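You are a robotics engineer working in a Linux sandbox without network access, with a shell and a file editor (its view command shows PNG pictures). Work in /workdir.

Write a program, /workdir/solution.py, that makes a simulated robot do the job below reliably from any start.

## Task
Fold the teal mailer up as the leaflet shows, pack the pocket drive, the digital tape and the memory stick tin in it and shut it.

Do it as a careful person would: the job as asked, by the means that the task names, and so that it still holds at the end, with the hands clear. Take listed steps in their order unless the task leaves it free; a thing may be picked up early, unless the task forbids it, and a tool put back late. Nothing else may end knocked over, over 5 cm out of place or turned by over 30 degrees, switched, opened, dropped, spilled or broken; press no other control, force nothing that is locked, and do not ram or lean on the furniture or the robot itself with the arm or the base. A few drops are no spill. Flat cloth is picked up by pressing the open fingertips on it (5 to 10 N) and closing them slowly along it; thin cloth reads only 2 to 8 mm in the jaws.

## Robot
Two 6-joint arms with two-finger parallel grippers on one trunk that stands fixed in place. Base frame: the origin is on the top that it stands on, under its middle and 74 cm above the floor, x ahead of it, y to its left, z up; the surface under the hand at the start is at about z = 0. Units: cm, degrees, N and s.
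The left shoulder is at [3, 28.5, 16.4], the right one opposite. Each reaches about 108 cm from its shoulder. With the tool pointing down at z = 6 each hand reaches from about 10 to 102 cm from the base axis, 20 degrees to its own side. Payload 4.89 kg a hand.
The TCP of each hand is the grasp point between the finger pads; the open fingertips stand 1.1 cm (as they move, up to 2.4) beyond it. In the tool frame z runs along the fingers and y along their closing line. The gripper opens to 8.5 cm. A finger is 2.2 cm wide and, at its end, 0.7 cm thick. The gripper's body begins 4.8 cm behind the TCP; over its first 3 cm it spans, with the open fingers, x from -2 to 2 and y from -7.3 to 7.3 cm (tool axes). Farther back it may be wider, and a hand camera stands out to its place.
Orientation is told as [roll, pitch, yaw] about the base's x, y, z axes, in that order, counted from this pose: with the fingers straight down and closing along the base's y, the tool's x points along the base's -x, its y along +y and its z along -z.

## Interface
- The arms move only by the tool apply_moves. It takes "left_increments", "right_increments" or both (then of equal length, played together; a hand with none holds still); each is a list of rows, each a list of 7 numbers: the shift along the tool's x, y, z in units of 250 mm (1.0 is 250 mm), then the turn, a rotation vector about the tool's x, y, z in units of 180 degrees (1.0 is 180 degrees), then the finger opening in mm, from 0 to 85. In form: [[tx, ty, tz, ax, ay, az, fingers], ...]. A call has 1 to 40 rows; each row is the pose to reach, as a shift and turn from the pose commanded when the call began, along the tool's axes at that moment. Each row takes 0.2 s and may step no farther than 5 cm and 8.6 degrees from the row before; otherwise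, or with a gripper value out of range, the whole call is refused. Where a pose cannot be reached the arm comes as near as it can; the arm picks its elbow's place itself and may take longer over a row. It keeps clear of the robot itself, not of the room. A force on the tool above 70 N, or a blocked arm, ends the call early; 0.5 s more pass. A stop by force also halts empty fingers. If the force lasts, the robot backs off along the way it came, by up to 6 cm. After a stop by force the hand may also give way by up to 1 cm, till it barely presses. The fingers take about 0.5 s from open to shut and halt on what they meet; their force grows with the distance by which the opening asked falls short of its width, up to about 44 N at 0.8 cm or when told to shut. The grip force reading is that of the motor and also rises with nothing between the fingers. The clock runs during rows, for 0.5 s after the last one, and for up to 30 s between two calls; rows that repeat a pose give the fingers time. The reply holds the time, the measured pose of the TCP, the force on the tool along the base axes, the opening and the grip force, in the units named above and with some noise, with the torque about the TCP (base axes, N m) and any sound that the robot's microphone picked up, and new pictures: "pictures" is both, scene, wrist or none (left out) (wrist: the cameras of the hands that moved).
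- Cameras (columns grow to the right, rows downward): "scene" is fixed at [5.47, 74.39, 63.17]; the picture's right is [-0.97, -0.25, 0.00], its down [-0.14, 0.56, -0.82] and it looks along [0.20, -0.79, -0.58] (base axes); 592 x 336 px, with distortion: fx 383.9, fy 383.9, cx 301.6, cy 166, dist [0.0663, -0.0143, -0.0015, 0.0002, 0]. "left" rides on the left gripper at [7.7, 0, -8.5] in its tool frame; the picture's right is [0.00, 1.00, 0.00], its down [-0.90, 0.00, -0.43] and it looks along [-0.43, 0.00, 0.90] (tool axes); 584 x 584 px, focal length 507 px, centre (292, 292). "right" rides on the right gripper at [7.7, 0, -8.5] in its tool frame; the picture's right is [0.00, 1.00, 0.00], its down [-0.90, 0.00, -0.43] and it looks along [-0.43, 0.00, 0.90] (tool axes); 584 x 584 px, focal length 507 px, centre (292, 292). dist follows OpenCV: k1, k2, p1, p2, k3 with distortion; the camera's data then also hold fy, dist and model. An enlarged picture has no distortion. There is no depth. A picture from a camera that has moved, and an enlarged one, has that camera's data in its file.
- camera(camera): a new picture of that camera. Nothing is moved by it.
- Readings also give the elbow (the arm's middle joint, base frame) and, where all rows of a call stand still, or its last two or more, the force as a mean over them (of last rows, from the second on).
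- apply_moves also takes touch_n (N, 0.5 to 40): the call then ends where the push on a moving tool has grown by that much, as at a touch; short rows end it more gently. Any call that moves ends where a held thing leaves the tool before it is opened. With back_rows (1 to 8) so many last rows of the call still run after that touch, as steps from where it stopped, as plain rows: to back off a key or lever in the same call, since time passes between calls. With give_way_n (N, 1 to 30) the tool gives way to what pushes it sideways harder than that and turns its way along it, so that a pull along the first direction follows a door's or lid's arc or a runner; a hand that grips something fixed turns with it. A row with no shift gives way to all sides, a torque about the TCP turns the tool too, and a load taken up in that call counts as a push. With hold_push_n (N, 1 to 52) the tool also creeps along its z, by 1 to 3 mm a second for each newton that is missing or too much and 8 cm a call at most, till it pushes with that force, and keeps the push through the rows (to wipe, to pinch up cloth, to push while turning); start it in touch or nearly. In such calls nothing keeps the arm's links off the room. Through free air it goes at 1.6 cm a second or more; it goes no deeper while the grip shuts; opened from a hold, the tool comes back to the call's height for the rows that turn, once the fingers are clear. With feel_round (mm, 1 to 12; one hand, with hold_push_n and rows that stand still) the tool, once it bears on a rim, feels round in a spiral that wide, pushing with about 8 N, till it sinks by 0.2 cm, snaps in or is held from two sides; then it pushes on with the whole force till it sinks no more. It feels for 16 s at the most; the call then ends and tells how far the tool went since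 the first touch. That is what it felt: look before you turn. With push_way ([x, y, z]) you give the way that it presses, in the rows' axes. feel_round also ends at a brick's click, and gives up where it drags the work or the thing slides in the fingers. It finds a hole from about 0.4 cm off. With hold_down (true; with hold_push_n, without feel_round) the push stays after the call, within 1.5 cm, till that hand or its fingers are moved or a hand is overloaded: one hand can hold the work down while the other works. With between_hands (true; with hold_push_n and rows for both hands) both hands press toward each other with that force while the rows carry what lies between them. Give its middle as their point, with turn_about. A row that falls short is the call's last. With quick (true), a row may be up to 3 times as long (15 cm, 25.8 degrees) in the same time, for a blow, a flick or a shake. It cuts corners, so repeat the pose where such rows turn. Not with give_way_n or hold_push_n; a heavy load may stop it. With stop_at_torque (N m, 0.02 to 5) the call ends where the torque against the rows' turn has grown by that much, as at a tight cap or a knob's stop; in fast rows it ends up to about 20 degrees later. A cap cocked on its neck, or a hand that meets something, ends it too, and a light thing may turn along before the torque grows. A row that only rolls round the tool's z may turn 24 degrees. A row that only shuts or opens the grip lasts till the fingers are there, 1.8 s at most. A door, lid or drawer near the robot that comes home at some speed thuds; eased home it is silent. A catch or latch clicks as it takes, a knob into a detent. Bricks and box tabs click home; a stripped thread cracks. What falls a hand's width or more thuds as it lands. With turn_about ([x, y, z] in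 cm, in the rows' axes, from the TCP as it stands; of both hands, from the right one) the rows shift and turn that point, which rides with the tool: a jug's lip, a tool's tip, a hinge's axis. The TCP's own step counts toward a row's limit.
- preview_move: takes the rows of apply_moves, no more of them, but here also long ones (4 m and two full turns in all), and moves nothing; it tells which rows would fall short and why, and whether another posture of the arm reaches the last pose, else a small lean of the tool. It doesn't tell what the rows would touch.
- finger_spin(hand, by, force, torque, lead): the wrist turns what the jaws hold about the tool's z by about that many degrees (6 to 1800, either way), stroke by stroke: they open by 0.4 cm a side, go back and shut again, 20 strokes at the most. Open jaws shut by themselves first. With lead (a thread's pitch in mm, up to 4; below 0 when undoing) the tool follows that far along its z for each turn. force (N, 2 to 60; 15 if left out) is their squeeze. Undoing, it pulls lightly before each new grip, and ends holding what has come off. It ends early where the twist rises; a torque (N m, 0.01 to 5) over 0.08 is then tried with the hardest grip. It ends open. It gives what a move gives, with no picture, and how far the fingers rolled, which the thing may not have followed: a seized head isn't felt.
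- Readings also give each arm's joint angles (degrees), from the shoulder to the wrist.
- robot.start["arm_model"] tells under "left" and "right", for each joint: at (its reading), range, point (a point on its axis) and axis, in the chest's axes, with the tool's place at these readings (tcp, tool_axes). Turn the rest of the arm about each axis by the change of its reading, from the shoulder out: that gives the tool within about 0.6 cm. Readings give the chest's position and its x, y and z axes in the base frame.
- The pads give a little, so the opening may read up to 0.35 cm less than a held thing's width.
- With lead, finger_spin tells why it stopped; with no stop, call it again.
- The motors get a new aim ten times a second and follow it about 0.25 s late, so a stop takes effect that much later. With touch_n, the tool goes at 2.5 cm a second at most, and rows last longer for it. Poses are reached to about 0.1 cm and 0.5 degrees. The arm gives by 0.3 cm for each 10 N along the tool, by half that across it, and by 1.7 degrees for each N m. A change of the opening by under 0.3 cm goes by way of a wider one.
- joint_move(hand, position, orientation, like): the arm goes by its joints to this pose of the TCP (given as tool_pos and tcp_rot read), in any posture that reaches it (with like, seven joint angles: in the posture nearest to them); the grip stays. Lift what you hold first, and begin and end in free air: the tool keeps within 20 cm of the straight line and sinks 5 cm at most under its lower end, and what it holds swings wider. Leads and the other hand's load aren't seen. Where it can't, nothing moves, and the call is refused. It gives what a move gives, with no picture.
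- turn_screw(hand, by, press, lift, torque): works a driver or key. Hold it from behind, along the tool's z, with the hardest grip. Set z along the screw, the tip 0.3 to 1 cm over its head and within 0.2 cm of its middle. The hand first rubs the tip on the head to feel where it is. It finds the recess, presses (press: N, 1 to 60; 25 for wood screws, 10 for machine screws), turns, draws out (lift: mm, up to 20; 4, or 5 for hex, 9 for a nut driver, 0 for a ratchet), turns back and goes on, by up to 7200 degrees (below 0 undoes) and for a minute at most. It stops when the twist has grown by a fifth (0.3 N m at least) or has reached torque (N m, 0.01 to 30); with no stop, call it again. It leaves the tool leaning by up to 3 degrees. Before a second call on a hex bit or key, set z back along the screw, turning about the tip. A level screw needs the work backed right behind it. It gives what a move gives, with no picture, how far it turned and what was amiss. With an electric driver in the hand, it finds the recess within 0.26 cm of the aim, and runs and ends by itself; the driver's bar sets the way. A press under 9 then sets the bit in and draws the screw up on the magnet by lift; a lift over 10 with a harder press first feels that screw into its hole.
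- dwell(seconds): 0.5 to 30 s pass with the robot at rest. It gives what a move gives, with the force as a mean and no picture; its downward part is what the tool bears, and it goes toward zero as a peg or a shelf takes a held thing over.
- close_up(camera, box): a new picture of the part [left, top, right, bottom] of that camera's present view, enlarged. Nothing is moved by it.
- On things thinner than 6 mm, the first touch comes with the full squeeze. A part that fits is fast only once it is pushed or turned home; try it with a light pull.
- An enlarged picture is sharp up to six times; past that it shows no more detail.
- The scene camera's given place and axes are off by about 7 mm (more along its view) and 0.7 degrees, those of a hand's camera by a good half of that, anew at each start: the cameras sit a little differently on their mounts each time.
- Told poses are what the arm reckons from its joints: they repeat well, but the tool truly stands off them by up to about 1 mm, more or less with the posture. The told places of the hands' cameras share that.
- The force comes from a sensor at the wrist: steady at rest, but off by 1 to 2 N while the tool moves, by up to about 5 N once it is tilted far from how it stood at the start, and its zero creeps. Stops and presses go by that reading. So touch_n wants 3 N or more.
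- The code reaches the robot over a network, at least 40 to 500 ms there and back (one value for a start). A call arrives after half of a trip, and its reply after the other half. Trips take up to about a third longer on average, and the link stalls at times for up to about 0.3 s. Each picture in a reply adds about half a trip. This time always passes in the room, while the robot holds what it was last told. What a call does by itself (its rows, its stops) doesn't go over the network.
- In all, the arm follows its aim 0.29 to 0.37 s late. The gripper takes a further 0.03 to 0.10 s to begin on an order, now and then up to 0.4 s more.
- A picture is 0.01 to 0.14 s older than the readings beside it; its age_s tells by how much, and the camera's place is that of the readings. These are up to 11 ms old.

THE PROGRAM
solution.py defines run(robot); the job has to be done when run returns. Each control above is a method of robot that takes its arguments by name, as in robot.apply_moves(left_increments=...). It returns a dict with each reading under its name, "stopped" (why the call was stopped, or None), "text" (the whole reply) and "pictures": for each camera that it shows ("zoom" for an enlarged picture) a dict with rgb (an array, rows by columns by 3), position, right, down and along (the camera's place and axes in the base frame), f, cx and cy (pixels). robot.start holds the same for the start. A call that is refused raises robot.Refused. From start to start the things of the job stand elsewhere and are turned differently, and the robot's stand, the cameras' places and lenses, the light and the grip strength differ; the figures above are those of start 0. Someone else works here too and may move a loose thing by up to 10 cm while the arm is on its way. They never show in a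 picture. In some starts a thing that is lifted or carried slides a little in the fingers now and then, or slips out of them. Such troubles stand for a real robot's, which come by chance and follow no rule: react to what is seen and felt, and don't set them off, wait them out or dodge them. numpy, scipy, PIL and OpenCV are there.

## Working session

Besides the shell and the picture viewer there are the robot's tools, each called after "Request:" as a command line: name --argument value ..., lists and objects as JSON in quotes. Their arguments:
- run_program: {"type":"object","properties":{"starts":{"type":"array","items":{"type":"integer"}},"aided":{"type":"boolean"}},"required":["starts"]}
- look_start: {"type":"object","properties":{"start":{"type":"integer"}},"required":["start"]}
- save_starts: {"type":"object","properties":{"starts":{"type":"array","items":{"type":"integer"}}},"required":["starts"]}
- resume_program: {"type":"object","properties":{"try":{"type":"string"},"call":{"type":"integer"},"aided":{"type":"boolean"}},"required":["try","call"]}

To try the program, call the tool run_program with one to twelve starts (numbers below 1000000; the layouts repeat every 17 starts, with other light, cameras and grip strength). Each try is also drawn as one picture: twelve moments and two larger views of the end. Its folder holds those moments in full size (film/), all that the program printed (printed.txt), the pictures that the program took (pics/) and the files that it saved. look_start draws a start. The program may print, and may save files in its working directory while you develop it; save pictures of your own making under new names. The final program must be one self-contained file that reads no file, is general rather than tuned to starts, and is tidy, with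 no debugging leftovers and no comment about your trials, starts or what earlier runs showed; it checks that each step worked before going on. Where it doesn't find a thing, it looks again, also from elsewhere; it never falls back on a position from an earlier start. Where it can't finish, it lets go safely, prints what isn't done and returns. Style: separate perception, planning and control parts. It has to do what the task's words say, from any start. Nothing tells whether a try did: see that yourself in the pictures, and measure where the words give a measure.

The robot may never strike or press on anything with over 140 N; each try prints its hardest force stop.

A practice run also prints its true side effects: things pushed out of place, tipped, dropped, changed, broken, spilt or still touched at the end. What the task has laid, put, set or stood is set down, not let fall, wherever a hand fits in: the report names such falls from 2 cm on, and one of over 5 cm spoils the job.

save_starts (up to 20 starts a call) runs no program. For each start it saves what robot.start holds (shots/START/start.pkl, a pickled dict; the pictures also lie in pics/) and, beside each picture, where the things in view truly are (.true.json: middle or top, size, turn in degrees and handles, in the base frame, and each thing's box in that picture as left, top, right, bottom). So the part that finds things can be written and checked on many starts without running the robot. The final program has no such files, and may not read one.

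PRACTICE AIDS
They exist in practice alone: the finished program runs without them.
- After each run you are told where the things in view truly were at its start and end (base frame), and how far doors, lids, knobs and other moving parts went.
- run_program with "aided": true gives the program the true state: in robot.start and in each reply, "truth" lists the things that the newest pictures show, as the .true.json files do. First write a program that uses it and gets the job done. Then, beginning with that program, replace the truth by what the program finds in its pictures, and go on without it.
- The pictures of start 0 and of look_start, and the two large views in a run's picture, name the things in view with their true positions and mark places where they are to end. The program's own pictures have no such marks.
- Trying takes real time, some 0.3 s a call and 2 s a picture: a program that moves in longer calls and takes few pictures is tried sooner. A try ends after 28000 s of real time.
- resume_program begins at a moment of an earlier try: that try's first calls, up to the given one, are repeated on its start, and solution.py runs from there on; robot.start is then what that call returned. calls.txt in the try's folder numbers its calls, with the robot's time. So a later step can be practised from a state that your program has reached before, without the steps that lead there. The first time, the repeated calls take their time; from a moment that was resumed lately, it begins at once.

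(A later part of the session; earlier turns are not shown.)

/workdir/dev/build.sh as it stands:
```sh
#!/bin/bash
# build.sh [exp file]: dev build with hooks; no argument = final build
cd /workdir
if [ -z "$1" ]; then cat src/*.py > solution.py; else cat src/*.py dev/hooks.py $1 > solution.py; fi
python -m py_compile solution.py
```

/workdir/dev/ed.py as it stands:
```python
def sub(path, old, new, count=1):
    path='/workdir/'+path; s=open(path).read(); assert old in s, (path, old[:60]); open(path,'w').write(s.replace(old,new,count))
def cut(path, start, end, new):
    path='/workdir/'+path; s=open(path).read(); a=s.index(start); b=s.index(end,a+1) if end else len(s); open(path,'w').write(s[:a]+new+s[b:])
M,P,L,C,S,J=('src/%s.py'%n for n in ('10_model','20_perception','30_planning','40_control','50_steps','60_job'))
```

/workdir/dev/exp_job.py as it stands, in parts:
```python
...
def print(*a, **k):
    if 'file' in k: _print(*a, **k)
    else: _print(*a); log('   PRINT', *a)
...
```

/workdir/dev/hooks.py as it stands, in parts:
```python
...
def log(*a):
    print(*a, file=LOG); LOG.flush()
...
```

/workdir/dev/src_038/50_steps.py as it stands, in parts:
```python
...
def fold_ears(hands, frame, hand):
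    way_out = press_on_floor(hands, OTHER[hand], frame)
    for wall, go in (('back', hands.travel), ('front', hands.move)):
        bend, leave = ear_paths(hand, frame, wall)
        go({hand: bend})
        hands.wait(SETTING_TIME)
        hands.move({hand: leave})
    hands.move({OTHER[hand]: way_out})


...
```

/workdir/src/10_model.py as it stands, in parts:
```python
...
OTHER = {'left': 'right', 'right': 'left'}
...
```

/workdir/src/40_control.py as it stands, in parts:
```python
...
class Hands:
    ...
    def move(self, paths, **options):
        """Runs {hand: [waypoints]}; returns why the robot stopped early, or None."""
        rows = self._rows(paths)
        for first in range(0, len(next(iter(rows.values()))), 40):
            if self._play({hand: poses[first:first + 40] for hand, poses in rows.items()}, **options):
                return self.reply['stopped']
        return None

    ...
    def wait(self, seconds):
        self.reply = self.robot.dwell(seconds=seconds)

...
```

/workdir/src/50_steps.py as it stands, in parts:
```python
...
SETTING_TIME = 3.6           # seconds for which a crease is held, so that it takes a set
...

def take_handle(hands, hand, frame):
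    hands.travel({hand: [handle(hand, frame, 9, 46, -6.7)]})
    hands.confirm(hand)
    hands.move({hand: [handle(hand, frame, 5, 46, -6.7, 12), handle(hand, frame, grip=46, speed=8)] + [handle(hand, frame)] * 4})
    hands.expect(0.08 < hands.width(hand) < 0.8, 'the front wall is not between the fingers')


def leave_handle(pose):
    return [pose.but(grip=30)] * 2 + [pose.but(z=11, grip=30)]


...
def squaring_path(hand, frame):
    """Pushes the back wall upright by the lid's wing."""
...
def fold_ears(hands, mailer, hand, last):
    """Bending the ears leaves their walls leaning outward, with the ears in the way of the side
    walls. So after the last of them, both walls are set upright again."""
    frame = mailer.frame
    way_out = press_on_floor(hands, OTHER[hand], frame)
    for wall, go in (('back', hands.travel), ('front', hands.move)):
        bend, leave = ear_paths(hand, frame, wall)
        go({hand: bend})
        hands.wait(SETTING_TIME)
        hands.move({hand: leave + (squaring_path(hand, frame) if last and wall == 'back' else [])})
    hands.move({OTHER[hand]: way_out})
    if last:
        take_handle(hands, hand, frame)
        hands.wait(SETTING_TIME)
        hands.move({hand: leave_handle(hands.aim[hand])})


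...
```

```bash
cd /workdir; cat src/20_perception.py
```

```text
# ======================================================================================
# Perception
# ======================================================================================

LIKELY_ITEM = 0.37           # the least score of a match that counts as an item


class View:
    """A picture of a hand's camera. `mount` is how far that camera sits off its told place
    (turn and shift in its own axes); `blockers` are balls round the robot's own parts."""

    def __init__(self, picture, hand, mount, blockers):
        self.hand, self.mount = hand, mount
        self.told_axes = np.array([picture['right'], picture['down'], picture['along']], float).T
        self.told_place = np.array(picture['position'], float)
        self.focal, self.centre = picture['f'], np.array([picture['cx'], picture['cy']]) - 0.5
        self.rgb = cv2.GaussianBlur(np.asarray(picture['rgb'], np.float32), (0, 0), 0.8)
        red, green, blue = cv2.split(self.rgb + 4)
        self.teal = (green > 1.3 * red) & (green > 0.92 * blue)
        self.patches = ndimage.label(self.teal)[0]
        self.greenness = green - red
        hidden = np.zeros(red.shape, np.uint8)
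        depths = (blockers[:, :3] - self.place) @ self.axes[:, 2]
        for ball, depth in zip(blockers, depths):
            if depth > 1.5 * ball[3]:
                fill(hidden, self.project(ball[:3] + 1.15 * ball[3] * BALL_SKIN))
        self.seen = (hidden == 0) | self.teal

    @property
    def axes(self):
        return self.told_axes @ turn(self.mount[:3], 1.0)

    @property
    def place(self):
        return self.told_place + self.told_axes @ self.mount[3:]

    def project(self, points):
        local = (points - self.place) @ self.axes
        return self.centre + self.focal * local[..., :2] / np.maximum(local[..., 2:], 1.0)


BALL_SKIN = np.array([d / np.linalg.norm(d) for d in itertools.product((-1, 0, 1), repeat=3) if any(d)])


def fill(mask, pixels, value=1):
    corners = np.round(np.clip(pixels, -2e4, 2e4) * 16).astype(np.int32)
    cv2.fillConvexPoly(mask, cv2.convexHull(corners), value, shift=4)


def sample(image, pixels):
    """The image's values at these pixels; 0 outside it."""
    return ndimage.map_coordinates(np.asarray(image, np.float32), [pixels[..., 1], pixels[..., 0]], order=1)


def from_above(view, image, grid):
    """The image as it would lie on the points of `grid`."""
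    return cv2.remap(np.asarray(image, np.float32), view.project(grid).astype(np.float32), None, cv2.INTER_LINEAR)


def rim_samples():
    """Points along each panel's rim when flat: the panel's number, the point, the way out."""
    rows = []
    for number, (_, _, _, outline) in enumerate(PANELS.values()):
        for a, b in zip(outline, np.roll(outline, -1, 0)):
            length = np.linalg.norm(b - a)
            out = np.cross(b - a, UP) / length
            out *= np.sign(out @ (a - outline.mean(0)))
            count = int(length / 0.8)
            rows += [(number, *(a + (b - a) * (k + 1) / (count + 1)), *out) for k in range(count)]
    rows = np.array(rows)
    return rows[:, 0].astype(int), rows[:, 1:4], rows[:, 4:]


RIM_PANEL, RIM_POINT, RIM_OUT = rim_samples()


class Mailer:
    """Where the mailer lies and how its creases stand."""

    def __init__(self, frame, folds, placed=None):
        self.frame, self.folds, self.placed = frame, dict(folds), placed or panel_placements(folds)
        self.rots = frame.rot @ np.array([self.placed[name][0] for name in PANELS])
        self.shifts = frame.to_base([self.placed[name][1] for name in PANELS])

    def moved(self, frame):
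        return Mailer(frame, self.folds, self.placed)

    def place(self, panels, points):
        return np.einsum('nij,nj->ni', self.rots[panels], points) + self.shifts[panels]

    def facing(self, view):
        """For each panel, the step from its middle layer to the face that the view sees."""
        return np.sign(np.sum((view.place - self.shifts) * self.rots[:, :, 2], 1))[:, None] * UP * CARD / 2

    def silhouette(self, view, step=1):
        mask = np.zeros(view.teal[::step, ::step].shape, np.uint8)
        corners = [(outline + face) @ rot.T + shift
                   for (*_, outline), face, rot, shift in zip(PANELS.values(), self.facing(view), self.rots, self.shifts)]
        pixels = view.project(np.vstack(corners)) / step
        for polygon in np.split(pixels, np.cumsum([len(c) for c in corners])[:-1]):
            fill(mask, polygon)
        return mask > 0


def overlap(mailer, views, step=4):
    """How well the model's silhouettes match the teal patches that they touch, from 0 to 1."""
    both = either = 0
    for view in views:
        model, patches = mailer.silhouette(view, step) & view.seen[::step, ::step], view.patches[::step, ::step]
        sizes = np.bincount(patches.ravel())
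        covered = np.bincount(patches[model], minlength=len(sizes))
        both, either = both + covered[1:].sum(), either + covered[0] + sizes[1:][covered[1:] > 0].sum()
    return both / max(either, 1)


def match_edges(mailer, view, reach):
    """Pairs points of the model's silhouette with the nearest teal edge within `reach` cm.
    Also tells which of the silhouette's points have one."""
    points = RIM_POINT + mailer.facing(view)[RIM_PANEL]
    world = mailer.place(RIM_PANEL, points)
    pixels = view.project(world)
    along = view.project(mailer.place(RIM_PANEL, points + 0.1 * np.cross(RIM_OUT, UP))) - pixels
    outward = view.project(mailer.place(RIM_PANEL, points + 0.1 * RIM_OUT)) - pixels
    normals = along[:, ::-1] * (1, -1) / np.maximum(np.linalg.norm(along, axis=1, keepdims=True), 1e-9)
    normals *= np.where(np.sum(normals * outward, 1, keepdims=True) < 0, -1, 1)
    scale = view.focal / np.linalg.norm(world - view.place, axis=1, keepdims=True)
    open_ground = view.seen & ~mailer.silhouette(view)
    rim = np.all([sample(open_ground, pixels + normals * np.maximum(2.5, way * scale)) > 0.9 for way in (0.2, 0.7)], 0)
    ways = np.linspace(-reach, reach, 41)
    lines = pixels[:, None] + ways[:, None] * (normals * scale)[:, None]
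    inner, outer = lines - 1.5 * normals[:, None], lines + 1.5 * normals[:, None]
    crossing = (sample(view.teal, 2 * inner - lines) > 0.5) & (sample(view.seen & ~view.teal, 2 * outer - lines) > 0.5)
    drop = np.maximum(sample(view.greenness, inner) - sample(view.greenness, outer), 0) * crossing
    best = np.argmax(drop * (1 - 0.5 * np.abs(ways) / reach), 1)
    found = rim & (drop.max(1) > 0)
    targets = lines[np.arange(len(lines)), best]
    return RIM_PANEL[found], points[found], targets[found], (normals / scale)[found], found[rim]


def agreement(mailer, views):
    """The share of the model's silhouettes that runs along teal edges."""
    found = np.concatenate([match_edges(mailer, view, 0.4)[-1] for view in views])
    return found.sum() / max(len(found), 1)


def refine(mailer, views, loose=None, calibrate=False, reaches=(1.6, 0.8, 0.4)):
    """Fits the mailer's place to the edges of its silhouettes, with the creases in `loose`
    ({name: likely error}) and, if asked, the mounts of the cameras."""
    loose = loose or {}
    mounts = list({view.hand: view.mount for view in views}.values()) if calibrate else []
    prior = np.r_[mailer.frame.xy, mailer.frame.yaw, [mailer.folds.get(name, 0.0) for name in loose], np.zeros(6 * len(mounts))]
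    spread = np.r_[5, 5, 10, list(loose.values()), [0.4, 0.4, 0.4, 0.4, 0.4, 0.7] * len(mounts)]
    values = np.concatenate([prior[:3 + len(loose)], *mounts])

    def build(values):
        for mount, error in zip(mounts, values[3 + len(loose):].reshape(-1, 6)):
            mount[:] = error
        return Mailer(Frame(*values[:3]), {**mailer.folds, **dict(zip(loose, values[3:]))})

    def misfit(values, pairs):
        model = build(values)
        gaps = [np.sum((view.project(model.place(panels, points)) - targets) * normals, 1)
                for view, (panels, points, targets, normals, _) in zip(views, pairs)]
        gaps = np.concatenate(gaps) / 0.08
        return np.r_[0.4 * np.sign(gaps) * np.sqrt(np.log1p(gaps ** 2)), (values - prior) / spread]

    for reach in reaches:
        pairs = [match_edges(build(values), view, reach) for view in views]
        values = optimize.least_squares(misfit, values, args=(pairs,), x_scale=spread, max_nfev=12).x
    return build(values)


def search_mailer(views, folds):
    """The mailer's rough place, wherever it lies in the pictures; None if there is no teal."""
    view = max(views, key=lambda view: view.teal.sum())
    if not view.teal.any():
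        return None
    row, column = ndimage.center_of_mass(view.patches == np.argmax(np.bincount(view.patches[view.teal])))
    ray = view.axes @ [*(([column, row] - view.centre) / view.focal), 1.0]
    middle = (view.place - ray * view.place[2] / ray[2])[:2]
    shape = Mailer(BASE, folds)

    def climb(place, stride):
        score = overlap(shape.moved(Frame(*place)), views, 8)
        while True:
            tries = [place + sign * step for step in np.diag([1, 1, 3]) * stride for sign in (-1, 1)]
            scores = [overlap(shape.moved(Frame(*tried)), views, 8) for tried in tries]
            if max(scores) <= score:
                return score, place
            score, place = max(scores), tries[np.argmax(scores)]

    found = [(0, np.array([*(middle - 4 * heading(yaw + 90)), yaw])) for yaw in range(0, 360, 30)]
    for stride, keep in ((4, 5), (2, 2), (0.7, 1)):
        found = sorted((climb(place, stride) for _, place in found), key=lambda result: -result[0])[:keep]
    return shape.moved(Frame(*found[0][1]))


def track_mailer(views, mailer, expected):
    """Fits the mailer near its last place, or failing that anywhere, with its folds somewhere on their way to `expected`."""
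    shapes = [{**mailer.folds, **{name: part * fold + (1 - part) * mailer.folds.get(name, 0) for name, fold in expected.items()}}
              for part in np.linspace(1, 0, 9 if expected else 1)]
    loose = dict.fromkeys(shapes[0], 10)

    def settle(frame):
        likeliest = max(shapes, key=lambda folds: overlap(Mailer(frame, folds), views) - 0.004 * shapes.index(folds))
        fit = refine(Mailer(frame, likeliest), views, loose)
        return agreement(fit, views), fit

    fits = [settle(mailer.frame)]
    for folds in shapes[::8]:
        rough = fits[-1][0] < 0.75 and search_mailer(views, folds)
        if rough:
            fits.append(settle(rough.frame))
    return max(fits, key=lambda fit: fit[0])[1]


def flap_fold(mailer, views, name):
    """A standing flap's fold. Where its rim hardly shows in the silhouettes, the thin brown line of its cut edge tells."""
    number, (_, out, crease, _) = list(PANELS).index(name), PANELS[name]
    matched = [match_edges(mailer, view, 0.4)[:2] for view in views]
    if sum(np.sum((panels == number) & (points @ out > crease + 0.2)) for panels, points in matched) >= 8:
        return mailer.folds[name]
    panels, points, outs = (values[RIM_PANEL == number] for values in (RIM_PANEL, RIM_POINT, RIM_OUT))
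    lines = [cv2.GaussianBlur(cv2.morphologyEx(-view.greenness / view.rgb.mean(), cv2.MORPH_TOPHAT, np.ones((9, 9))), (0, 0), 2)
             for view in views]

    def clearness(fold):
        model = Mailer(mailer.frame, {**mailer.folds, name: fold})
        rim = model.place(panels, points)
        upper = rim[(model.place(panels, points + outs) - rim)[:, 2] > 0.3]
        return np.mean([np.median(sample(image, view.project(upper))) for image, view in zip(lines, views)]) if len(upper) else 0

    return max(range(-40, 141, 3), key=clearness)


def lid_fold(mailer, views):
    """A nearly shut lid's fold: the one at which its print lies in the same place in both views."""
    spots = np.array([(u, FLOOR_V + WALL + v, 0) for u in np.arange(-7.5, 7.5, 0.15) for v in np.arange(1, LID - 1, 0.15)])
    panels = np.full(len(spots), list(PANELS).index('lid'))

    def likeness(fold):
        lid = Mailer(mailer.frame, {'back': 90, 'lid': fold}).place(panels, spots)
        return np.corrcoef([sample(view.rgb[..., 0], view.project(lid)) for view in views])[0, 1]

    return max(range(70, 101), key=likeness) if mailer.folds['lid'] > 70 else mailer.folds['lid']


def measure_fold(mailer, views, name):
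    if name == 'lid':
        return lid_fold(mailer, views)
    return flap_fold(mailer, views, name) if name.endswith(('ear', 'wing')) else mailer.folds[name]


def search_item(view, name, frames, span, cell):
    """The best match for an item's outline and label within `span` of any of these frames: its score and frame."""
    length, width, thickness = ITEMS[name]
    ticks = np.arange(-span - length / 2 - 0.5, span + length / 2 + 0.5, cell)
    grid = np.stack([*np.meshgrid(ticks, ticks), np.full((len(ticks),) * 2, thickness)], -1)
    red, green, blue = cv2.split(view.rgb + 4)
    is_blue, is_red = (blue > 1.4 * red) & ~view.teal, red / green > 1.25 * np.maximum(green / blue, 1) ** 1.5
    colour = {'pocket drive': is_blue * 2.2 - 0.8, 'digital tape': is_red * 2.2 - 0.8}.get(name, -2.0 * (is_blue | is_red))
    layers = np.dstack([np.log(view.rgb + 12), colour, -2.0 * view.teal]).astype(np.float32)
    layers[[0, -1]] = layers[:, [0, -1]] = np.nan
    best = (-np.inf, None)
    for frame in frames:
        above = from_above(view, layers, frame.to_base(grid))
        smooth = cv2.GaussianBlur(above[..., :3], (0, 0), 0.1 / cell)
        slopes = [np.nan_to_num(np.abs(np.gradient(smooth, cell, axis=axis)).sum(2)) for axis in (1, 0)]
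        score = np.where(np.abs(grid[..., :2]).max(2) > span, -9.0, 0.0)
        for layer, share in ((3, (1, 1)), (4, LABEL_SHARE)):
            size = np.array([width * share[1], length * share[0]]) / cell
            score += np.minimum(cv2.blur(np.nan_to_num(above[..., layer]), [round(side) for side in size]), 0)
            for k in (0, 1):
                edge = np.maximum(slopes[k] - slopes[1 - k], 0)
                side = ndimage.uniform_filter1d(edge / (edge + 1.5), round(size[1 - k]), axis=k)
                score += (np.roll(side, round(size[k] / 2), 1 - k) + np.roll(side, -round(size[k] / 2), 1 - k)) / 8
        if score.max() > best[0]:
            best = (score.max(), frame.shifted(*grid.reshape(-1, 3)[score.argmax(), :2]))
    return best


def find_item(views, name, floor, middle, span):
    """The frame of an item (v along its length) that lies at the height `floor` within `span` of `middle`, or None."""
    frames = [Frame(*middle, yaw, floor) for yaw in range(0, 180, 6)]
    _, frame, view = max([(*search_item(view, name, frames, span, 0.25), view) for view in views], key=lambda fit: fit[0])
    score, frame = search_item(view, name, [frame.shifted(turned=turned) for turned in range(-4, 5)], 1, 0.06)
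    return frame if score > LIKELY_ITEM else None


def label_rim(view, name, frame, reach):
    """For each side of an item's label: two of its points, the line on which the picture shows them, and its normal."""
    length, width, thickness = ITEMS[name]
    half = np.array([width * LABEL_SHARE[1], length * LABEL_SHARE[0], 0]) / 2
    tones, parts, ways = np.log(view.rgb[..., 1] + 12), np.linspace(0, 1, 24), np.linspace(-reach, reach, 21)
    shifts = ways[:, None, None] * (1 - parts) + ways[:, None] * parts
    for out in np.array([(1, 0, 0), (-1, 0, 0), (0, 1, 0), (0, -1, 0)]):
        points = half * (out + np.outer(1.6 * parts - 0.8, np.cross(out, UP))) + thickness * UP
        lines = points + shifts.reshape(-1, len(parts), 1) * out
        inner, outer = (view.project(frame.to_base(lines + step * out)) for step in (-0.08, 0.08))
        best = np.argmax(np.quantile(sample(tones, inner) - sample(tones, outer), 0.3, 1)), [0, -1]
        normal = np.subtract(*outer[best])[::-1] * (1, -1)
        yield points[[0, -1]], (inner[best] + outer[best]) / 2, normal / np.linalg.norm(normal)


def fit_label(view, name, frame):
    """Fits an item's place, height and lean to the rim of its label."""
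    prior = values = np.array([*frame.xy, frame.yaw, frame.z, 0, 0])
    spread = np.array([3, 3, 10, 0.7, 5, 5])

    def misfit(values, sides):
        frame = Frame(*values[:4], values[4:])
        gaps = np.concatenate([(view.project(frame.to_base(points)) - pixels) @ normal for points, pixels, normal in sides])
        return np.r_[2 * np.sign(gaps) * np.sqrt(np.log1p(gaps ** 2)), (values - prior) / spread]

    for reach in (0.6, 0.3):
        sides = list(label_rim(view, name, Frame(*values[:4], values[4:]), reach))
        values = optimize.least_squares(misfit, values, args=(sides,), x_scale=spread).x
    return Frame(*values[:4], values[4:])


def measure_item(view, name, guess):
    """The frame of an item that is close to the camera and near to `guess`, or None."""
    fits = []
    for rise in (-0.8, 0, 0.8):
        frames = [Frame(*guess.xy, guess.yaw + turned, guess.z + rise) for turned in range(-9, 10, 3)]
        level = search_item(view, name, frames, 3, 0.15)[1]
        fits += [level, fit_label(view, name, level)]
    score, frame = search_item(view, name, fits, 0.1, 0.06)
    return frame if score > LIKELY_ITEM else None


class Table:
    """A map of the table: where it is bare, where it ends, and how high things on it may be."""
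    CELL = 0.5
    LEVELS = (0, 2.5, 6.5, 11, 18, 27)
    CORNER = np.array([-25.0, -70.0])
    GRID = np.stack(np.meshgrid(np.arange(-25, 90, CELL), np.arange(-70, 70, CELL), [0.0], indexing='ij'), -1)[:, :, 0]

    def __init__(self, views, mailer, items):
        bare = np.any([from_above(view, self._bare(view, mailer), self.GRID) > 0.5 for view in views], 0)
        top = np.zeros(bare.shape, np.uint8)
        fill(top, np.argwhere(bare)[:, ::-1])
        from_feet, from_post = self._distance_from(ARM_FEET), self._distance_from(POST)
        things = ndimage.binary_opening((top > 0) & ~bare & (from_feet > 2) & (from_post > 2), iterations=5)
        things = ndimage.binary_dilation(things, iterations=4, mask=~bare)
        things = things[tuple(ndimage.distance_transform_edt(top == 0, return_indices=True)[1])]
        heights = things * np.maximum(1.7 * self._distance(~things), 6.5)
        for item in items:
            heights[things & np.all(np.abs(item.from_base(self.GRID)[..., :2]) < (8, 11), axis=2)] = 2.5
        self.flat_room = np.minimum(self._distance(things) - 0.5, from_feet)
        self.low_room = np.minimum(self.flat_room, self._distance_from(POST[:1]))
        self.support = self._distance(top == 0)
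        self.room_below = np.dstack([self._distance(heights > level) for level in self.LEVELS[:-1]])

    @staticmethod
    def _bare(view, mailer):
        """The smooth, evenly coloured ground round the mailer, and the mailer itself."""
        card = mailer.silhouette(view)
        ring = ndimage.binary_dilation(card, iterations=20) & ~ndimage.binary_dilation(card, iterations=8) & view.seen
        if not ring.any():
            return card
        tones = np.log(cv2.GaussianBlur(view.rgb, (0, 0), 1.3) + 12)
        tint = np.diff(tones, axis=2)
        plain = view.seen & (np.hypot(*np.gradient(tones.mean(2))) < 0.02)
        plain &= np.abs(tint - np.median(tint[ring], 0)).sum(2) < 0.13
        patches, _ = ndimage.label(ndimage.binary_erosion(plain, iterations=3, border_value=1))
        borders = np.bincount(patches[ring], minlength=patches.max() + 1)
        return ndimage.binary_dilation(card | (patches > 0) & (borders[patches] > 0.06 * ring.sum()), iterations=6)

    def _distance(self, mask):
        if not mask.any():
            return np.full(mask.shape, 99.0)
        return self.CELL * (ndimage.distance_transform_edt(~mask) - ndimage.distance_transform_edt(mask))

    def _distance_from(self, balls):
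        return np.min(np.linalg.norm(self.GRID[:, :, None, :2] - balls[:, :2], axis=3) - balls[:, 3], 2)

    def read(self, layer, points):
        cells = np.clip(np.round((points[..., :2] - self.CORNER) / self.CELL).astype(int), 0, np.array(layer.shape[:2]) - 1)
        return layer[cells[..., 0], cells[..., 1]]
```

```bash
cd /workdir && (python dev/plan_test.py 0 2 6 13 > /tmp/p1.txt &  python dev/plan_test.py 3 5 8 10 14 > /tmp/p2.txt; wait); cat /tmp/p1.txt /tmp/p2.txt | grep -v "tape\|tin"
```

```text
/014_start6 [23.5   9.37] 139
   lid up ['left'] room 1.7 by right to [22.  10.5] -108 card 1.6 hand 1.0 4s
   back wall ['right'] room 3.3 by left to [26.5  6. ] -114 card 3.4 hand 3.4 5s
   right ears ['right', True] room 1.7 by left to [31. 12.] -90 card 4.5 hand 7.1 4s
   left side wall ['left'] room 1.3 by left to [31.   1.5] -96 card 3.0 hand 7.2 5s
   pocket drive ['right', 'pocket drive'] room 1.8 by left to [34.   7.5] -84 card 3.0 hand 10.1 48s
/032_start0 [22.08 10.39] 161
   lid up ['left'] room 0.5 by right to [22.   1.5] -84 card 0.6 hand 1.4 4s
   left ears ['left', False] room 2.3 by left to [37.   7.5] -96 card 2.3 hand 1.8 8s
   left side wall ['left'] room 2.6 by left to [32.5 -1.5] -96 card 3.0 hand 12.3 7s
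   pocket drive ['right', 'pocket drive'] room 1.9 by left to [34.  9.] -84 card 3.5 hand 9.0 51s
032_start13 [17.7   6.22] 133
   lid up ['left'] room 1.2 by right to [20.5 10.5] -114 card 1.6 hand 1.0 3s
   back wall ['right'] room 1.5 by left to [23.5  3. ] -126 card 2.1 hand 2.6 4s
   right ears ['right', True] room 1.6 by left to [31. 12.] -90 card 1.6 hand 7.1 5s
   left side wall ['left'] room 2.6 by left to [23.5 -4.5] -108 card 1.6 hand 4.1 5s
   pocket drive ['right', 'pocket drive'] room 2.1 by left to [31.   7.5] -90 card 4.8 hand 6.7 37s
/032_start2 [28.61  5.12] 122
   lid up ['left'] room 0.9 by right to [25.  9.] -108 card 0.6 hand 3.0 4s
   left ears ['left', False] room 2.0 by left to [37.  9.] -96 card 3.4 hand 5.8 8s
   left side wall ['left'] room 2.6 by left to [32.5 -1.5] -96 card 3.4 hand 12.3 7s
   pocket drive ['right', 'pocket drive'] room 1.8 by left to [34.  6.] -84 card 3.4 hand 11.3 48s
032_start10 [ 19.56 -13.21] -55
   front wall ['right', -6, -1] room 1.4 by None to [ 17.5 -16.5] -78 card 1.5 11s
   lid up ['left'] room 0.6 by left to [ 22. -12.] -54 card 0.6 hand 0.3 2s
   back wall ['right'] room 1.9 by left to [25. -9.] -114 card 2.5 hand 3.7 3s
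   right ears ['right', True] room 0.8 by left to [37.  0.] -96 card 1.5 hand 6.6 3s
   right side wall ['right'] room 1.9 by left to [ 35.5 -10.5] -90 card 2.0 hand 11.2 3s
   pocket drive ['left', 'pocket drive'] room 3.5 0s
   lid ['right'] room 2.1 by left to [ 26.5 -10.5] -90 card 7.5 hand 6.9 6s
032_start14 [16.82 -7.86] -102
   front wall ['left', -6, 1] room 2.0 by None to [22.  -7.5] -132 card 0.9 8s
   lid up ['left'] room 0.8 by left to [ 22. -12.] -54 card 0.9 hand 1.0 2s
   back wall ['right'] room 2.0 by left to [ 28.  -10.5] -114 card 2.5 hand 3.7 3s
   right ears ['right', True] room 0.5 by left to [ 40.  -19.5] -84 card 2.5 hand 9.9 4s
   pocket drive ['left', 'pocket drive'] room 2.5 0s
   lid ['right'] room 2.1 by left to [ 28. -15.] -84 card 3.0 hand 10.3 7s
/032_start3 [15.06 -7.01] -110
   front wall ['left', -6, 1] room 2.3 by None to [22.  -7.5] -132 card 1.0 13s
   lid up ['left'] room 0.4 by left to [ 20.5 -12. ] -60 card 1.3 hand 1.0 3s
   back wall ['right'] room 1.5 by left to [25. -9.] -102 card 2.1 hand 2.6 4s
   right ears ['right', True] room 1.3 by left to [38.5 -1.5] -96 card 2.4 hand 6.3 4s
   left side wall ['left'] room 2.5 by left to [ 38.5 -12. ] -90 card 3.5 hand 12.9 5s
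   pocket drive ['left', 'pocket drive'] room 3.1 0s
   lid ['right'] room 2.2 by left to [ 26.5 -10.5] -90 card 6.0 hand 6.9 6s
/032_start5 [17.75 -5.69] -59
   front wall ['right', -3, -1] room 1.5 by None to [ 19. -15.] -84 card 1.5 15s
   lid up ['left'] room 0.6 by left to [ 22. -12.] -54 card 1.5 hand 1.8 2s
   back wall ['right'] room 1.8 by left to [25.  -7.5] -102 card 3.0 hand 3.7 4s
   right ears ['right', True] room 1.6 by left to [28. -6.] -66 card 2.0 hand 5.6 4s
   left side wall ['left'] room 2.2 by left to [ 37. -12.] -90 card 2.0 hand 8.1 5s
   pocket drive ['left', 'pocket drive'] room 2.3 0s
   lid ['right'] room 2.7 by left to [ 26.5 -12. ] -90 card 7.6 hand 7.5 7s
/032_start8 [ 15.91 -12.81] -79
   front wall ['right', -6, -1] room 1.1 by None to [ 17.5 -16.5] -78 card 1.1 10s
   lid up ['left'] room 0.5 by left to [ 22. -12.] -54 card 0.5 hand 0.3 2s
   back wall ['right'] room 1.9 by left to [ 28.  -10.5] -108 card 1.7 hand 3.7 3s
   right ears ['right', True] room 1.2 by left to [38.5 -1.5] -96 card 2.0 hand 9.7 3s
   left side wall ['left'] room 2.1 by left to [ 37. -12.] -90 card 3.0 hand 11.4 5s
   pocket drive ['left', 'pocket drive'] room 2.5 0s
   lid ['right'] room 1.9 by left to [ 28. -12.] -84 card 7.3 hand 8.8 7s
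```

```bash
cd /workdir && for r in runs/041_* runs/042_*; do n=${r##*start}; echo -n "$((n%17)) ${r:5:3}: "; awk '/^== 2 /{on=1} /^== 3 /{on=0} on' $r/log.txt | grep -E "PLAN|ROOM" | sed -E 's/ +/ /g; s/ [0-9.]+s$//' | tr '\n' ' '; echo; done | sort -n
```

```text
0 041:  PLAN lid up left (20.5 10.5 -108)  ROOM ['left'] 1.2 
0 042:  PLAN lid up right (20.5 10.5 -108)  PLAN lid up right (20.5 10.5 -108)  ROOM ['left'] 1.2 
1 041:  PLAN lid up left (22.0 -12.0 -54)  ROOM ['left'] 0.5 
2 041:  PLAN lid up right (25.0 9.0 -108)  ROOM ['left'] 0.6 
2 042:  PLAN lid up right (25.0 7.5 -102)  ROOM ['left'] 0.5 
3 041:  PLAN lid up right (22.0 -12.0 -54)  ROOM ['left'] 0.6 
4 041:  PLAN lid up left (20.5 -12.0 -60)  ROOM ['left'] 0.4 
5 041:  PLAN lid up left (22.0 -12.0 -54)  ROOM ['left'] 0.2 
5 042:  PLAN lid up left (22.0 -12.0 -54)  ROOM ['left'] 0.3 
6 041:  PLAN lid up right (22.0 10.5 -108)  ROOM ['left'] 1.6 
6 042:  PLAN lid up right (22.0 10.5 -108)  ROOM ['left'] 1.6 
7 041:  PLAN lid up left (20.5 -12.0 -60)  ROOM ['left'] 0.4 
8 041:  PLAN lid up left (20.5 -12.0 -60)  ROOM ['left'] 0.3 
8 042:  PLAN lid up left (22.0 -12.0 -54)  ROOM ['left'] 0.9 
9 042:  PLAN lid up left (22.0 -12.0 -54)  ROOM ['left'] 0.6 
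10 041:  PLAN lid up left (22.0 -12.0 -54)  ROOM ['left'] 0.8 
10 042:  PLAN lid up left (22.0 -12.0 -54)  ROOM ['left'] 0.9 
11 042:  PLAN lid up left (22.0 -12.0 -54)  ROOM ['left'] 0.6 
12 042:  PLAN lid up left (22.0 -12.0 -54)  ROOM ['left'] 1.1 
13 041:  PLAN lid up right (20.5 10.5 -114)  ROOM ['left'] 1.4 
13 042:  PLAN lid up right (22.0 10.5 -114)  ROOM ['left'] 0.9 
14 042:  PLAN lid up right (22.0 -12.0 -54)  ROOM ['left'] 0.2 
15 042:  PLAN lid up left (22.0 -12.0 -54)  ROOM ['left'] 0.6 
16 041:  PLAN lid up right (22.0 -12.0 -54)  ROOM ['left'] 0.5 
```

```bash
cd /workdir && cat > dev/rollstat.py <<'E'
import sys,re,glob
for d in sorted(sum([glob.glob(f'/workdir/runs/{r}_start*') for r in sys.argv[1:]],[])):
    st={}; out=[]; cur=None; Bmax=0; hist=[]
    for l in open(d+'/log.txt'):
        if l.startswith('=='):
            k=int(l.split()[1]); cur=None
            if k in (4,5,6): hist.append(st.get('B'))
            continue
        if '|' not in l: continue
        a,b=l.rsplit('|',1)
        for n,v in re.findall(r'\b(\w+)=(-?\d+)',b): st[n]=int(v)
        Bmax=max(Bmax,st.get('B',0))
        if re.match(r'\d+ roll_side<',l) and cur is None and k in (6,7):
            h='r' if k==6 else 'l'; cur=dict(F=st['F'],B=st['B'],o=st.get(h+'o'),f=0); out.append(cur)
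        m=re.search(r'[LR]\([-\d. ]+ ([\d.]+)\) g[\d.]+ f\((-?\d+) (-?\d+) (-?\d+)\)',a)
        if cur and 'knead<roll' in l and m and float(m[1])>2.8: cur['f']=max(cur['f'],int(m[4]))
    print(d[-12:],Bmax,hist[:3],' | '.join(' '.join(f'{a}{b}' for a,b in c.items()) for c in out))
E
python dev/rollstat.py 041 042
```

```text
041_start149 152 [88, 81, 89] F86 B85 o85 f7 | F89 B85 o90 f10
/041_start34 153 [89, 84, 90] F83 B86 o90 f10 | F89 B86 o90 f7
/041_start35 151 [87, 81, 88] F82 B84 o90 f8 | F90 B84 o90 f8
/041_start36 152 [89, 83, 90] F84 B85 o90 f6 | F90 B85 o90 f7
/041_start37 152 [89, 83, 90] F84 B85 o86 f5 | F89 B85 o90 f9
/041_start40 150 [87, 82, 88] F84 B83 o87 f10 | F89 B85 o90 f3
/041_start41 153 [89, 83, 90] F85 B85 o88 f6 | F89 B85 o90 f8
/041_start44 153 [89, 83, 90] F84 B86 o88 f10 | F89 B86 o90 f11
/041_start50 153 [89, 84, 90] F84 B85 o88 f6 | F89 B85 o90 f7
/041_start55 152 [89, 83, 90] F83 B86 o89 f9 | F90 B86 o90 f9
/041_start56 152 [88, 82, 89] F84 B85 o90 f11 | F90 B85 o90 f10
/041_start59 152 [89, 83, 88] F80 B86 o88 f3 | F80 B86 o90 f33 | F89 B86 o90 f10
042_start166 153 [88, 82, 86] F90 B83 o90 f4 | F90 B83 o51 f38 | F90 B83 o48 f58 | F90 B83 o71 f28
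/042_start45 151 [87, 82, 84] F88 B82 o86 f34 | F90 B84 o90 f5
/042_start46 152 [88, 82, 86] F90 B83 o90 f8 | F90 B83 o90 f10
/042_start48 154 [89, 84, 88] F90 B84 o88 f5 | F90 B84 o90 f9
/042_start49 152 [91, 82, 84] F86 B82 o90 f8 | F86 B84 o90 f10
/042_start51 152 [88, 82, 86] F90 B84 o90 f9 | F90 B84 o90 f8
/042_start53 152 [89, 84, 86] F90 B84 o90 f4 | F90 B84 o90 f8
/042_start57 152 [88, 82, 85] F90 B82 o88 f4 | F90 B84 o90 f9
/042_start60 154 [90, 84, 86] F90 B86 o90 f11 | F90 B86 o90 f13
/042_start61 152 [88, 82, 85] F89 B82 o90 f3 | F89 B82 o50 f38 | F89 B84 o50 f62 | F85 B84 o50 f61
/042_start73 152 [87, 82, 84] F88 B82 o90 f6 | F88 B83 o90 f6
/042_start76 152 [88, 82, 84] F90 B84 o89 f13 | F90 B84 o90 f10
```

```bash
cd /workdir && cat > /tmp/e.py <<'E'
import sys; sys.path.insert(0,'dev')
from ed import *
sub(S,'''        hands.move({hand: leave + (squaring_path(hand, frame) if last and wall == 'back' else [])})
''','''        hands.move({hand: leave})
''')
sub(S,'''        take_handle(hands, hand, frame)
        hands.wait(SETTING_TIME)
        hands.move({hand: leave_handle(hands.aim[hand])})
''','''        take_handle(hands, OTHER[hand], frame)
        hands.move({hand: squaring_path(hand, frame)})
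        hands.move({OTHER[hand]: leave_handle(hands.aim[OTHER[hand]])})
''')
E
python /tmp/e.py; (python dev/plan_test.py 0 6 > /tmp/p1.txt &  python dev/plan_test.py 3 5 8 10 14 > /tmp/p2.txt; wait); cat /tmp/p1.txt /tmp/p2.txt | grep "start\|ears\|side"; dev/build.sh dev/exp_job.py
```

```text
/014_start6 [23.5   9.37] 139
   right ears ['right', True] room 1.7 by left to [31. 12.] -90 card 4.5 hand 7.1 5s
   left side wall ['left'] room 1.3 by left to [31.   1.5] -96 card 3.0 hand 7.2 7s
/032_start0 [22.08 10.39] 161
   left ears ['left', False] room 2.3 by left to [37.   7.5] -96 card 2.3 hand 1.8 8s
   left side wall ['left'] room 2.6 by left to [32.5 -1.5] -96 card 3.0 hand 12.3 8s
032_start10 [ 19.56 -13.21] -55
   right ears ['right', True] room 0.8 by left to [37.  0.] -96 card 1.5 hand 6.6 3s
   right side wall ['right'] room 1.9 by left to [ 35.5 -10.5] -90 card 2.0 hand 11.2 3s
032_start14 [16.82 -7.86] -102
   right ears ['right', True] room 0.5 by left to [ 40.  -19.5] -84 card 2.5 hand 9.9 4s
/032_start3 [15.06 -7.01] -110
   right ears ['right', True] room 1.3 by left to [38.5 -1.5] -96 card 2.4 hand 6.3 3s
   left side wall ['left'] room 2.5 by left to [ 38.5 -12. ] -90 card 3.5 hand 12.9 5s
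/032_start5 [17.75 -5.69] -59
   right ears ['right', True] room 1.6 by left to [28. -6.] -66 card 2.0 hand 5.6 3s
   left side wall ['left'] room 2.2 by left to [ 37. -12.] -90 card 2.0 hand 8.1 6s
/032_start8 [ 15.91 -12.81] -79
   right ears ['right', True] room 1.2 by left to [38.5 -1.5] -96 card 2.0 hand 9.7 4s
   left side wall ['left'] room 2.1 by left to [ 37. -12.] -90 card 3.0 hand 11.4 6s
```

Request:
run_program --starts '[68,70,74,183,69,71,72,75,77,78,82,84]' --aided true

```text
start 68: the program ran to its end; ended at 843 s after 310 calls; force stops 0; side effects: none; picture: runs/045_start68/film.png
truly, at the start (base frame, cm): teal mailer middle [21.9, 10.4, 0.2], turned 161.0 degrees; pocket drive middle [56.3, -11.6, 1.3], turned 145.0 degrees; teal mailer inside top [21.8, 10.1, 0.3], turned 161.0 degrees; digital tape middle [51.3, -18.6, 1.3], turned 145.0 degrees; memory stick tin middle [46.5, -25.4, 1.4], turned 145.0 degrees; teal mailer left inner wall middle [41.9, 3.5, 0.2], turned to 0.0 degrees (shut 90.0, open 0.0); teal mailer left front ear middle [36.7, 15.4, 0.2], turned to -0.0 degrees (shut 90.0, open 0.0); teal mailer left wall top middle [38.3, 4.7, 0.2], turned to 0.0 degrees (shut 90.0, open 0.0); teal mailer left outer wall middle [34.6, 6.0, 0.2], turned to 0.0 degrees (shut 90.0, open 0.0); teal mailer left back ear middle [30.4, -2.6, 0.2], turned to 0.0 degrees (shut 90.0, open 0.0); outgoing tray middle [51.3, -18.6, 0.5], turned 145.0 degrees; orange t-shirt middle [36.0, -47.3, 4.0], its own corners (two of the hem, then the upper outer ends) [[30.6, -41.3, 0.7], [37.3, -45.4, 0.6], [30.2, -55.4, 0.6], [36.9, -37.8, 0.8]], the middle of its top edge [38.7, -57.5, 0.7], 17% lying open; teal mailer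 front wall middle [25.1, 19.6, 0.2], turned to 0.0 degrees (shut 90.0, open 0.0); shirt basket middle [34.6, -47.4, 3.0], turned 135.0 degrees
truly, at the end (base frame, cm): teal mailer left wall top middle [33.0, 18.6, 7.3], turned to 89.6 degrees (shut 90.0, open 0.0); teal mailer right wall top middle [34.7, -0.3, 7.3], turned to 86.2 degrees (shut 90.0, open 0.0); teal mailer left lid wing middle [33.2, 17.7, 4.4], turned to 92.0 degrees (shut 90.0, open 0.0); teal mailer left outer wall middle [33.0, 19.0, 3.7], turned to 89.6 degrees (shut 90.0, open 0.0); teal mailer left inner wall middle [33.0, 18.3, 3.8], turned to 89.8 degrees (shut 90.0, open 0.0); teal mailer lid middle [33.9, 9.2, 7.0], turned to 91.1 degrees (shut 90.0, open 0.0); teal mailer right lid wing middle [34.7, 0.8, 4.4], turned to 95.6 degrees (shut 90.0, open 0.0); teal mailer right outer wall middle [34.7, -0.7, 3.7], turned to 89.6 degrees (shut 90.0, open 0.0); teal mailer right inner wall middle [34.6, 0.1, 3.8], turned to 93.2 degrees (shut 90.0, open 0.0); teal mailer back wall middle [39.9, 9.7, 3.7], turned to 91.1 degrees (shut 90.0, open 0.0)
truly, parts that move: teal mailer left inner wall turns from 90 (shut) to 0 (open) degrees: 0 at the start, -0.2 to 135.9 on the way, 89.8 at the end; teal mailer left front ear turns from 90 (shut) to 0 (open) degrees: -0 at the start, -57 to 147 on the way, 89.5 at the end; teal mailer left wall top turns from 90 (shut) to 0 (open) degrees: 0 at the start, -0.8 to 92.5 on the way, 89.6 at the end; teal mailer left outer wall turns from 90 (shut) to 0 (open) degrees: 0 at the start, -0.1 to 90.4 on the way, 89.6 at the end; teal mailer left back ear turns from 90 (shut) to 0 (open) degrees: 0 at the start, -38.4 to 143.7 on the way, 89.5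 at the end; teal mailer front wall turns from 90 (shut) to 0 (open) degrees: 0 at the start, 0 to 156.3 on the way, 89.2 at the end; teal mailer left lid wing turns from 90 (shut) to 0 (open) degrees: 0 at the start, 0 to 159.2 on the way, 92 at the end; teal mailer lid turns from 90 (shut) to 0 (open) degrees: -0 at the start, -4.2 to 91.1 on the way, 91.1 at the end
The mailer is packed and shut.

start 70: the program ran to its end; ended at 902 s after 326 calls; force stops 0; side effects: none; picture: runs/045_start70/film.png
truly, at the start (base frame, cm): teal mailer middle [28.4, 5.2, 0.2], turned 122.0 degrees; pocket drive middle [58.5, -13.4, 1.3], turned 133.0 degrees; teal mailer inside top [28.1, 5.0, 0.3], turned 122.0 degrees; digital tape middle [52.3, -19.3, 1.3], turned 133.0 degrees; memory stick tin middle [46.2, -25.1, 1.4], turned 133.0 degrees; orange t-shirt middle [36.0, -47.3, 4.0], its own corners (two of the hem, then the upper outer ends) [[30.6, -41.3, 0.7], [37.2, -45.4, 0.6], [30.2, -55.4, 0.6], [36.9, -37.8, 0.8]], the middle of its top edge [38.7, -57.5, 0.7], 17% lying open; shirt basket middle [34.6, -47.4, 3.0], turned 135.0 degrees; teal mailer left front ear middle [43.0, 0.0, 0.2], turned to -0.0 degrees (shut 90.0, open 0.0); teal mailer front wall middle [36.6, 10.4, 0.2], turned to 0.0 degrees (shut 90.0, open 0.0); outgoing tray middle [52.3, -19.3, 0.5], turned 133.0 degrees; teal mailer right front ear middle [30.0, 20.7, 0.2], turned to -0.0 degrees (shut 90.0, open 0.0); teal mailer left outer wall middle [35.5, -6.1, 0.2], turned to 0.0 degrees (shut 90.0, open 0.0); teal mailer left wall top middle [37.6, -9.4, 0.2], turned to 0.0 degrees (shut 90.0, open 0.0); teal mailer left inner wall middle [39.7, -12.6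, 0.2], turned to 0.0 degrees (shut 90.0, open 0.0); teal mailer right outer wall middle [21.3, 16.6, 0.2], turned to 0.0 degrees (shut 90.0, open 0.0)
truly, at the end (base frame, cm): teal mailer right wall top middle [34.4, -3.8, 7.3], turned to 85.9 degrees (shut 90.0, open 0.0); teal mailer left wall top middle [32.7, 15.1, 7.3], turned to 85.7 degrees (shut 90.0, open 0.0); teal mailer right lid wing middle [34.3, -2.8, 4.4], turned to 94.0 degrees (shut 90.0, open 0.0); teal mailer left lid wing middle [32.9, 14.1, 4.4], turned to 93.5 degrees (shut 90.0, open 0.0); teal mailer right outer wall middle [34.4, -4.2, 3.7], turned to 89.6 degrees (shut 90.0, open 0.0); teal mailer left outer wall middle [32.7, 15.5, 3.7], turned to 89.6 degrees (shut 90.0, open 0.0); teal mailer right inner wall middle [34.3, -3.5, 3.8], turned to 93.5 degrees (shut 90.0, open 0.0); teal mailer left inner wall middle [32.8, 14.7, 3.8], turned to 93.7 degrees (shut 90.0, open 0.0); teal mailer lid middle [33.6, 5.6, 7.1], turned to 90.4 degrees (shut 90.0, open 0.0)
truly, parts that move: teal mailer left front ear turns from 90 (shut) to 0 (open) degrees: -0 at the start, -48.8 to 158.2 on the way, 89.5 at the end; teal mailer front wall turns from 90 (shut) to 0 (open) degrees: 0 at the start, 0 to 154 on the way, 89.2 at the end; teal mailer right front ear turns from 90 (shut) to 0 (open) degrees: -0 at the start, -48.8 to 149.3 on the way, 89.5 at the end; teal mailer left outer wall turns from 90 (shut) to 0 (open) degrees: 0 at the start, -0.1 to 90.4 on the way, 89.6 at the end; teal mailer left wall top turns from 90 (shut) to 0 (open) degrees: 0 at the start, -0.9 to 91.3 on the way, 85.7 at the end; teal mailer left inner wall turns from 90 (shut) to 0 (open) degrees: 0 at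 the start, -0.1 to 134.6 on the way, 93.7 at the end; teal mailer right outer wall turns from 90 (shut) to 0 (open) degrees: 0 at the start, -0.1 to 90.4 on the way, 89.6 at the end; teal mailer left back ear turns from 90 (shut) to 0 (open) degrees: 0 at the start, -42.3 to 146.1 on the way, 89.5 at the end
Trying to pack the digital tape: it is not where it was seen.
The mailer is packed and shut.

start 74: the program ran to its end; ended at 758 s after 310 calls; force stops 0; side effects: none; picture: runs/045_start74/film.png
truly, at the start (base frame, cm): teal mailer middle [23.3, 9.5, 0.2], turned 139.0 degrees; pocket drive middle [57.3, -11.9, 1.3], turned 128.0 degrees; teal mailer inside top [23.1, 9.2, 0.3], turned 139.0 degrees; digital tape middle [50.5, -17.2, 1.3], turned 128.0 degrees; memory stick tin middle [44.0, -22.5, 1.4], turned 128.0 degrees; outgoing tray middle [50.5, -17.2, 0.5], turned 128.0 degrees; orange t-shirt middle [36.0, -47.3, 4.0], its own corners (two of the hem, then the upper outer ends) [[30.6, -41.3, 0.7], [37.2, -45.4, 0.6], [30.2, -55.4, 0.6], [36.9, -37.8, 0.8]], the middle of its top edge [38.7, -57.5, 0.7], 17% lying open; shirt basket middle [34.6, -47.4, 3.0], turned 135.0 degrees; teal mailer left inner wall middle [39.4, -4.2, 0.2], turned to 0.0 degrees (shut 90.0, open 0.0); teal mailer left front ear middle [38.9, 8.8, 0.2], turned to -0.0 degrees (shut 90.0, open 0.0); teal mailer left wall top middle [36.5, -1.8, 0.2], turned to 0.0 degrees (shut 90.0, open 0.0); teal mailer left back ear middle [26.4, -5.8, 0.2], turned to 0.0 degrees (shut 90.0, open 0.0); teal mailer left outer wall middle [33.5, 0.8, 0.2], turned to 0.0 degrees (shut 90.0, open 0.0); teal mailer left lid wing middle [19.4, -12.5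, 0.2], turned to 0.0 degrees (shut 90.0, open 0.0); teal mailer front wall middle [29.6, 16.8, 0.2], turned to 0.0 degrees (shut 90.0, open 0.0)
truly, at the end (base frame, cm): teal mailer left wall top middle [32.8, 17.0, 7.3], turned to 89.4 degrees (shut 90.0, open 0.0); teal mailer right wall top middle [34.7, -1.9, 7.3], turned to 85.6 degrees (shut 90.0, open 0.0); teal mailer left lid wing middle [33.0, 16.1, 4.4], turned to 91.9 degrees (shut 90.0, open 0.0); teal mailer right lid wing middle [34.7, -0.9, 4.4], turned to 93.7 degrees (shut 90.0, open 0.0); teal mailer left outer wall middle [32.8, 17.4, 3.7], turned to 89.6 degrees (shut 90.0, open 0.0); teal mailer right outer wall middle [34.7, -2.2, 3.7], turned to 89.6 degrees (shut 90.0, open 0.0); teal mailer right inner wall middle [34.7, -1.5, 3.8], turned to 93.8 degrees (shut 90.0, open 0.0); teal mailer left inner wall middle [32.9, 16.7, 3.8], turned to 90.0 degrees (shut 90.0, open 0.0); teal mailer lid middle [33.8, 7.6, 7.1], turned to 90.7 degrees (shut 90.0, open 0.0)
truly, parts that move: teal mailer left inner wall turns from 90 (shut) to 0 (open) degrees: 0 at the start, -0.1 to 136 on the way, 90 at the end; teal mailer left front ear turns from 90 (shut) to 0 (open) degrees: -0 at the start, -51.5 to 152.1 on the way, 89.5 at the end; teal mailer left wall top turns from 90 (shut) to 0 (open) degrees: 0 at the start, -0.8 to 93 on the way, 89.4 at the end; teal mailer left back ear turns from 90 (shut) to 0 (open) degrees: 0 at the start, -41.9 to 142.7 on the way, 89.5 at the end; teal mailer left outer wall turns from 90 (shut) to 0 (open) degrees: 0 at the start, 0 to 90.4 on the way, 89.6 at the end; teal mailer left lid wing turns from 90 (shut) to 0 (open) degrees: 0 at the start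, 0 to 159.8 on the way, 91.9 at the end; teal mailer front wall turns from 90 (shut) to 0 (open) degrees: 0 at the start, 0 to 154.8 on the way, 89.2 at the end; teal mailer right front ear turns from 90 (shut) to 0 (open) degrees: -0 at the start, -51.5 to 152.3 on the way, 89.5 at the end
The mailer is packed and shut.

start 183: the program ran to its end; ended at 831 s after 338 calls; force stops 0; side effects: none; picture: runs/045_start183/film.png
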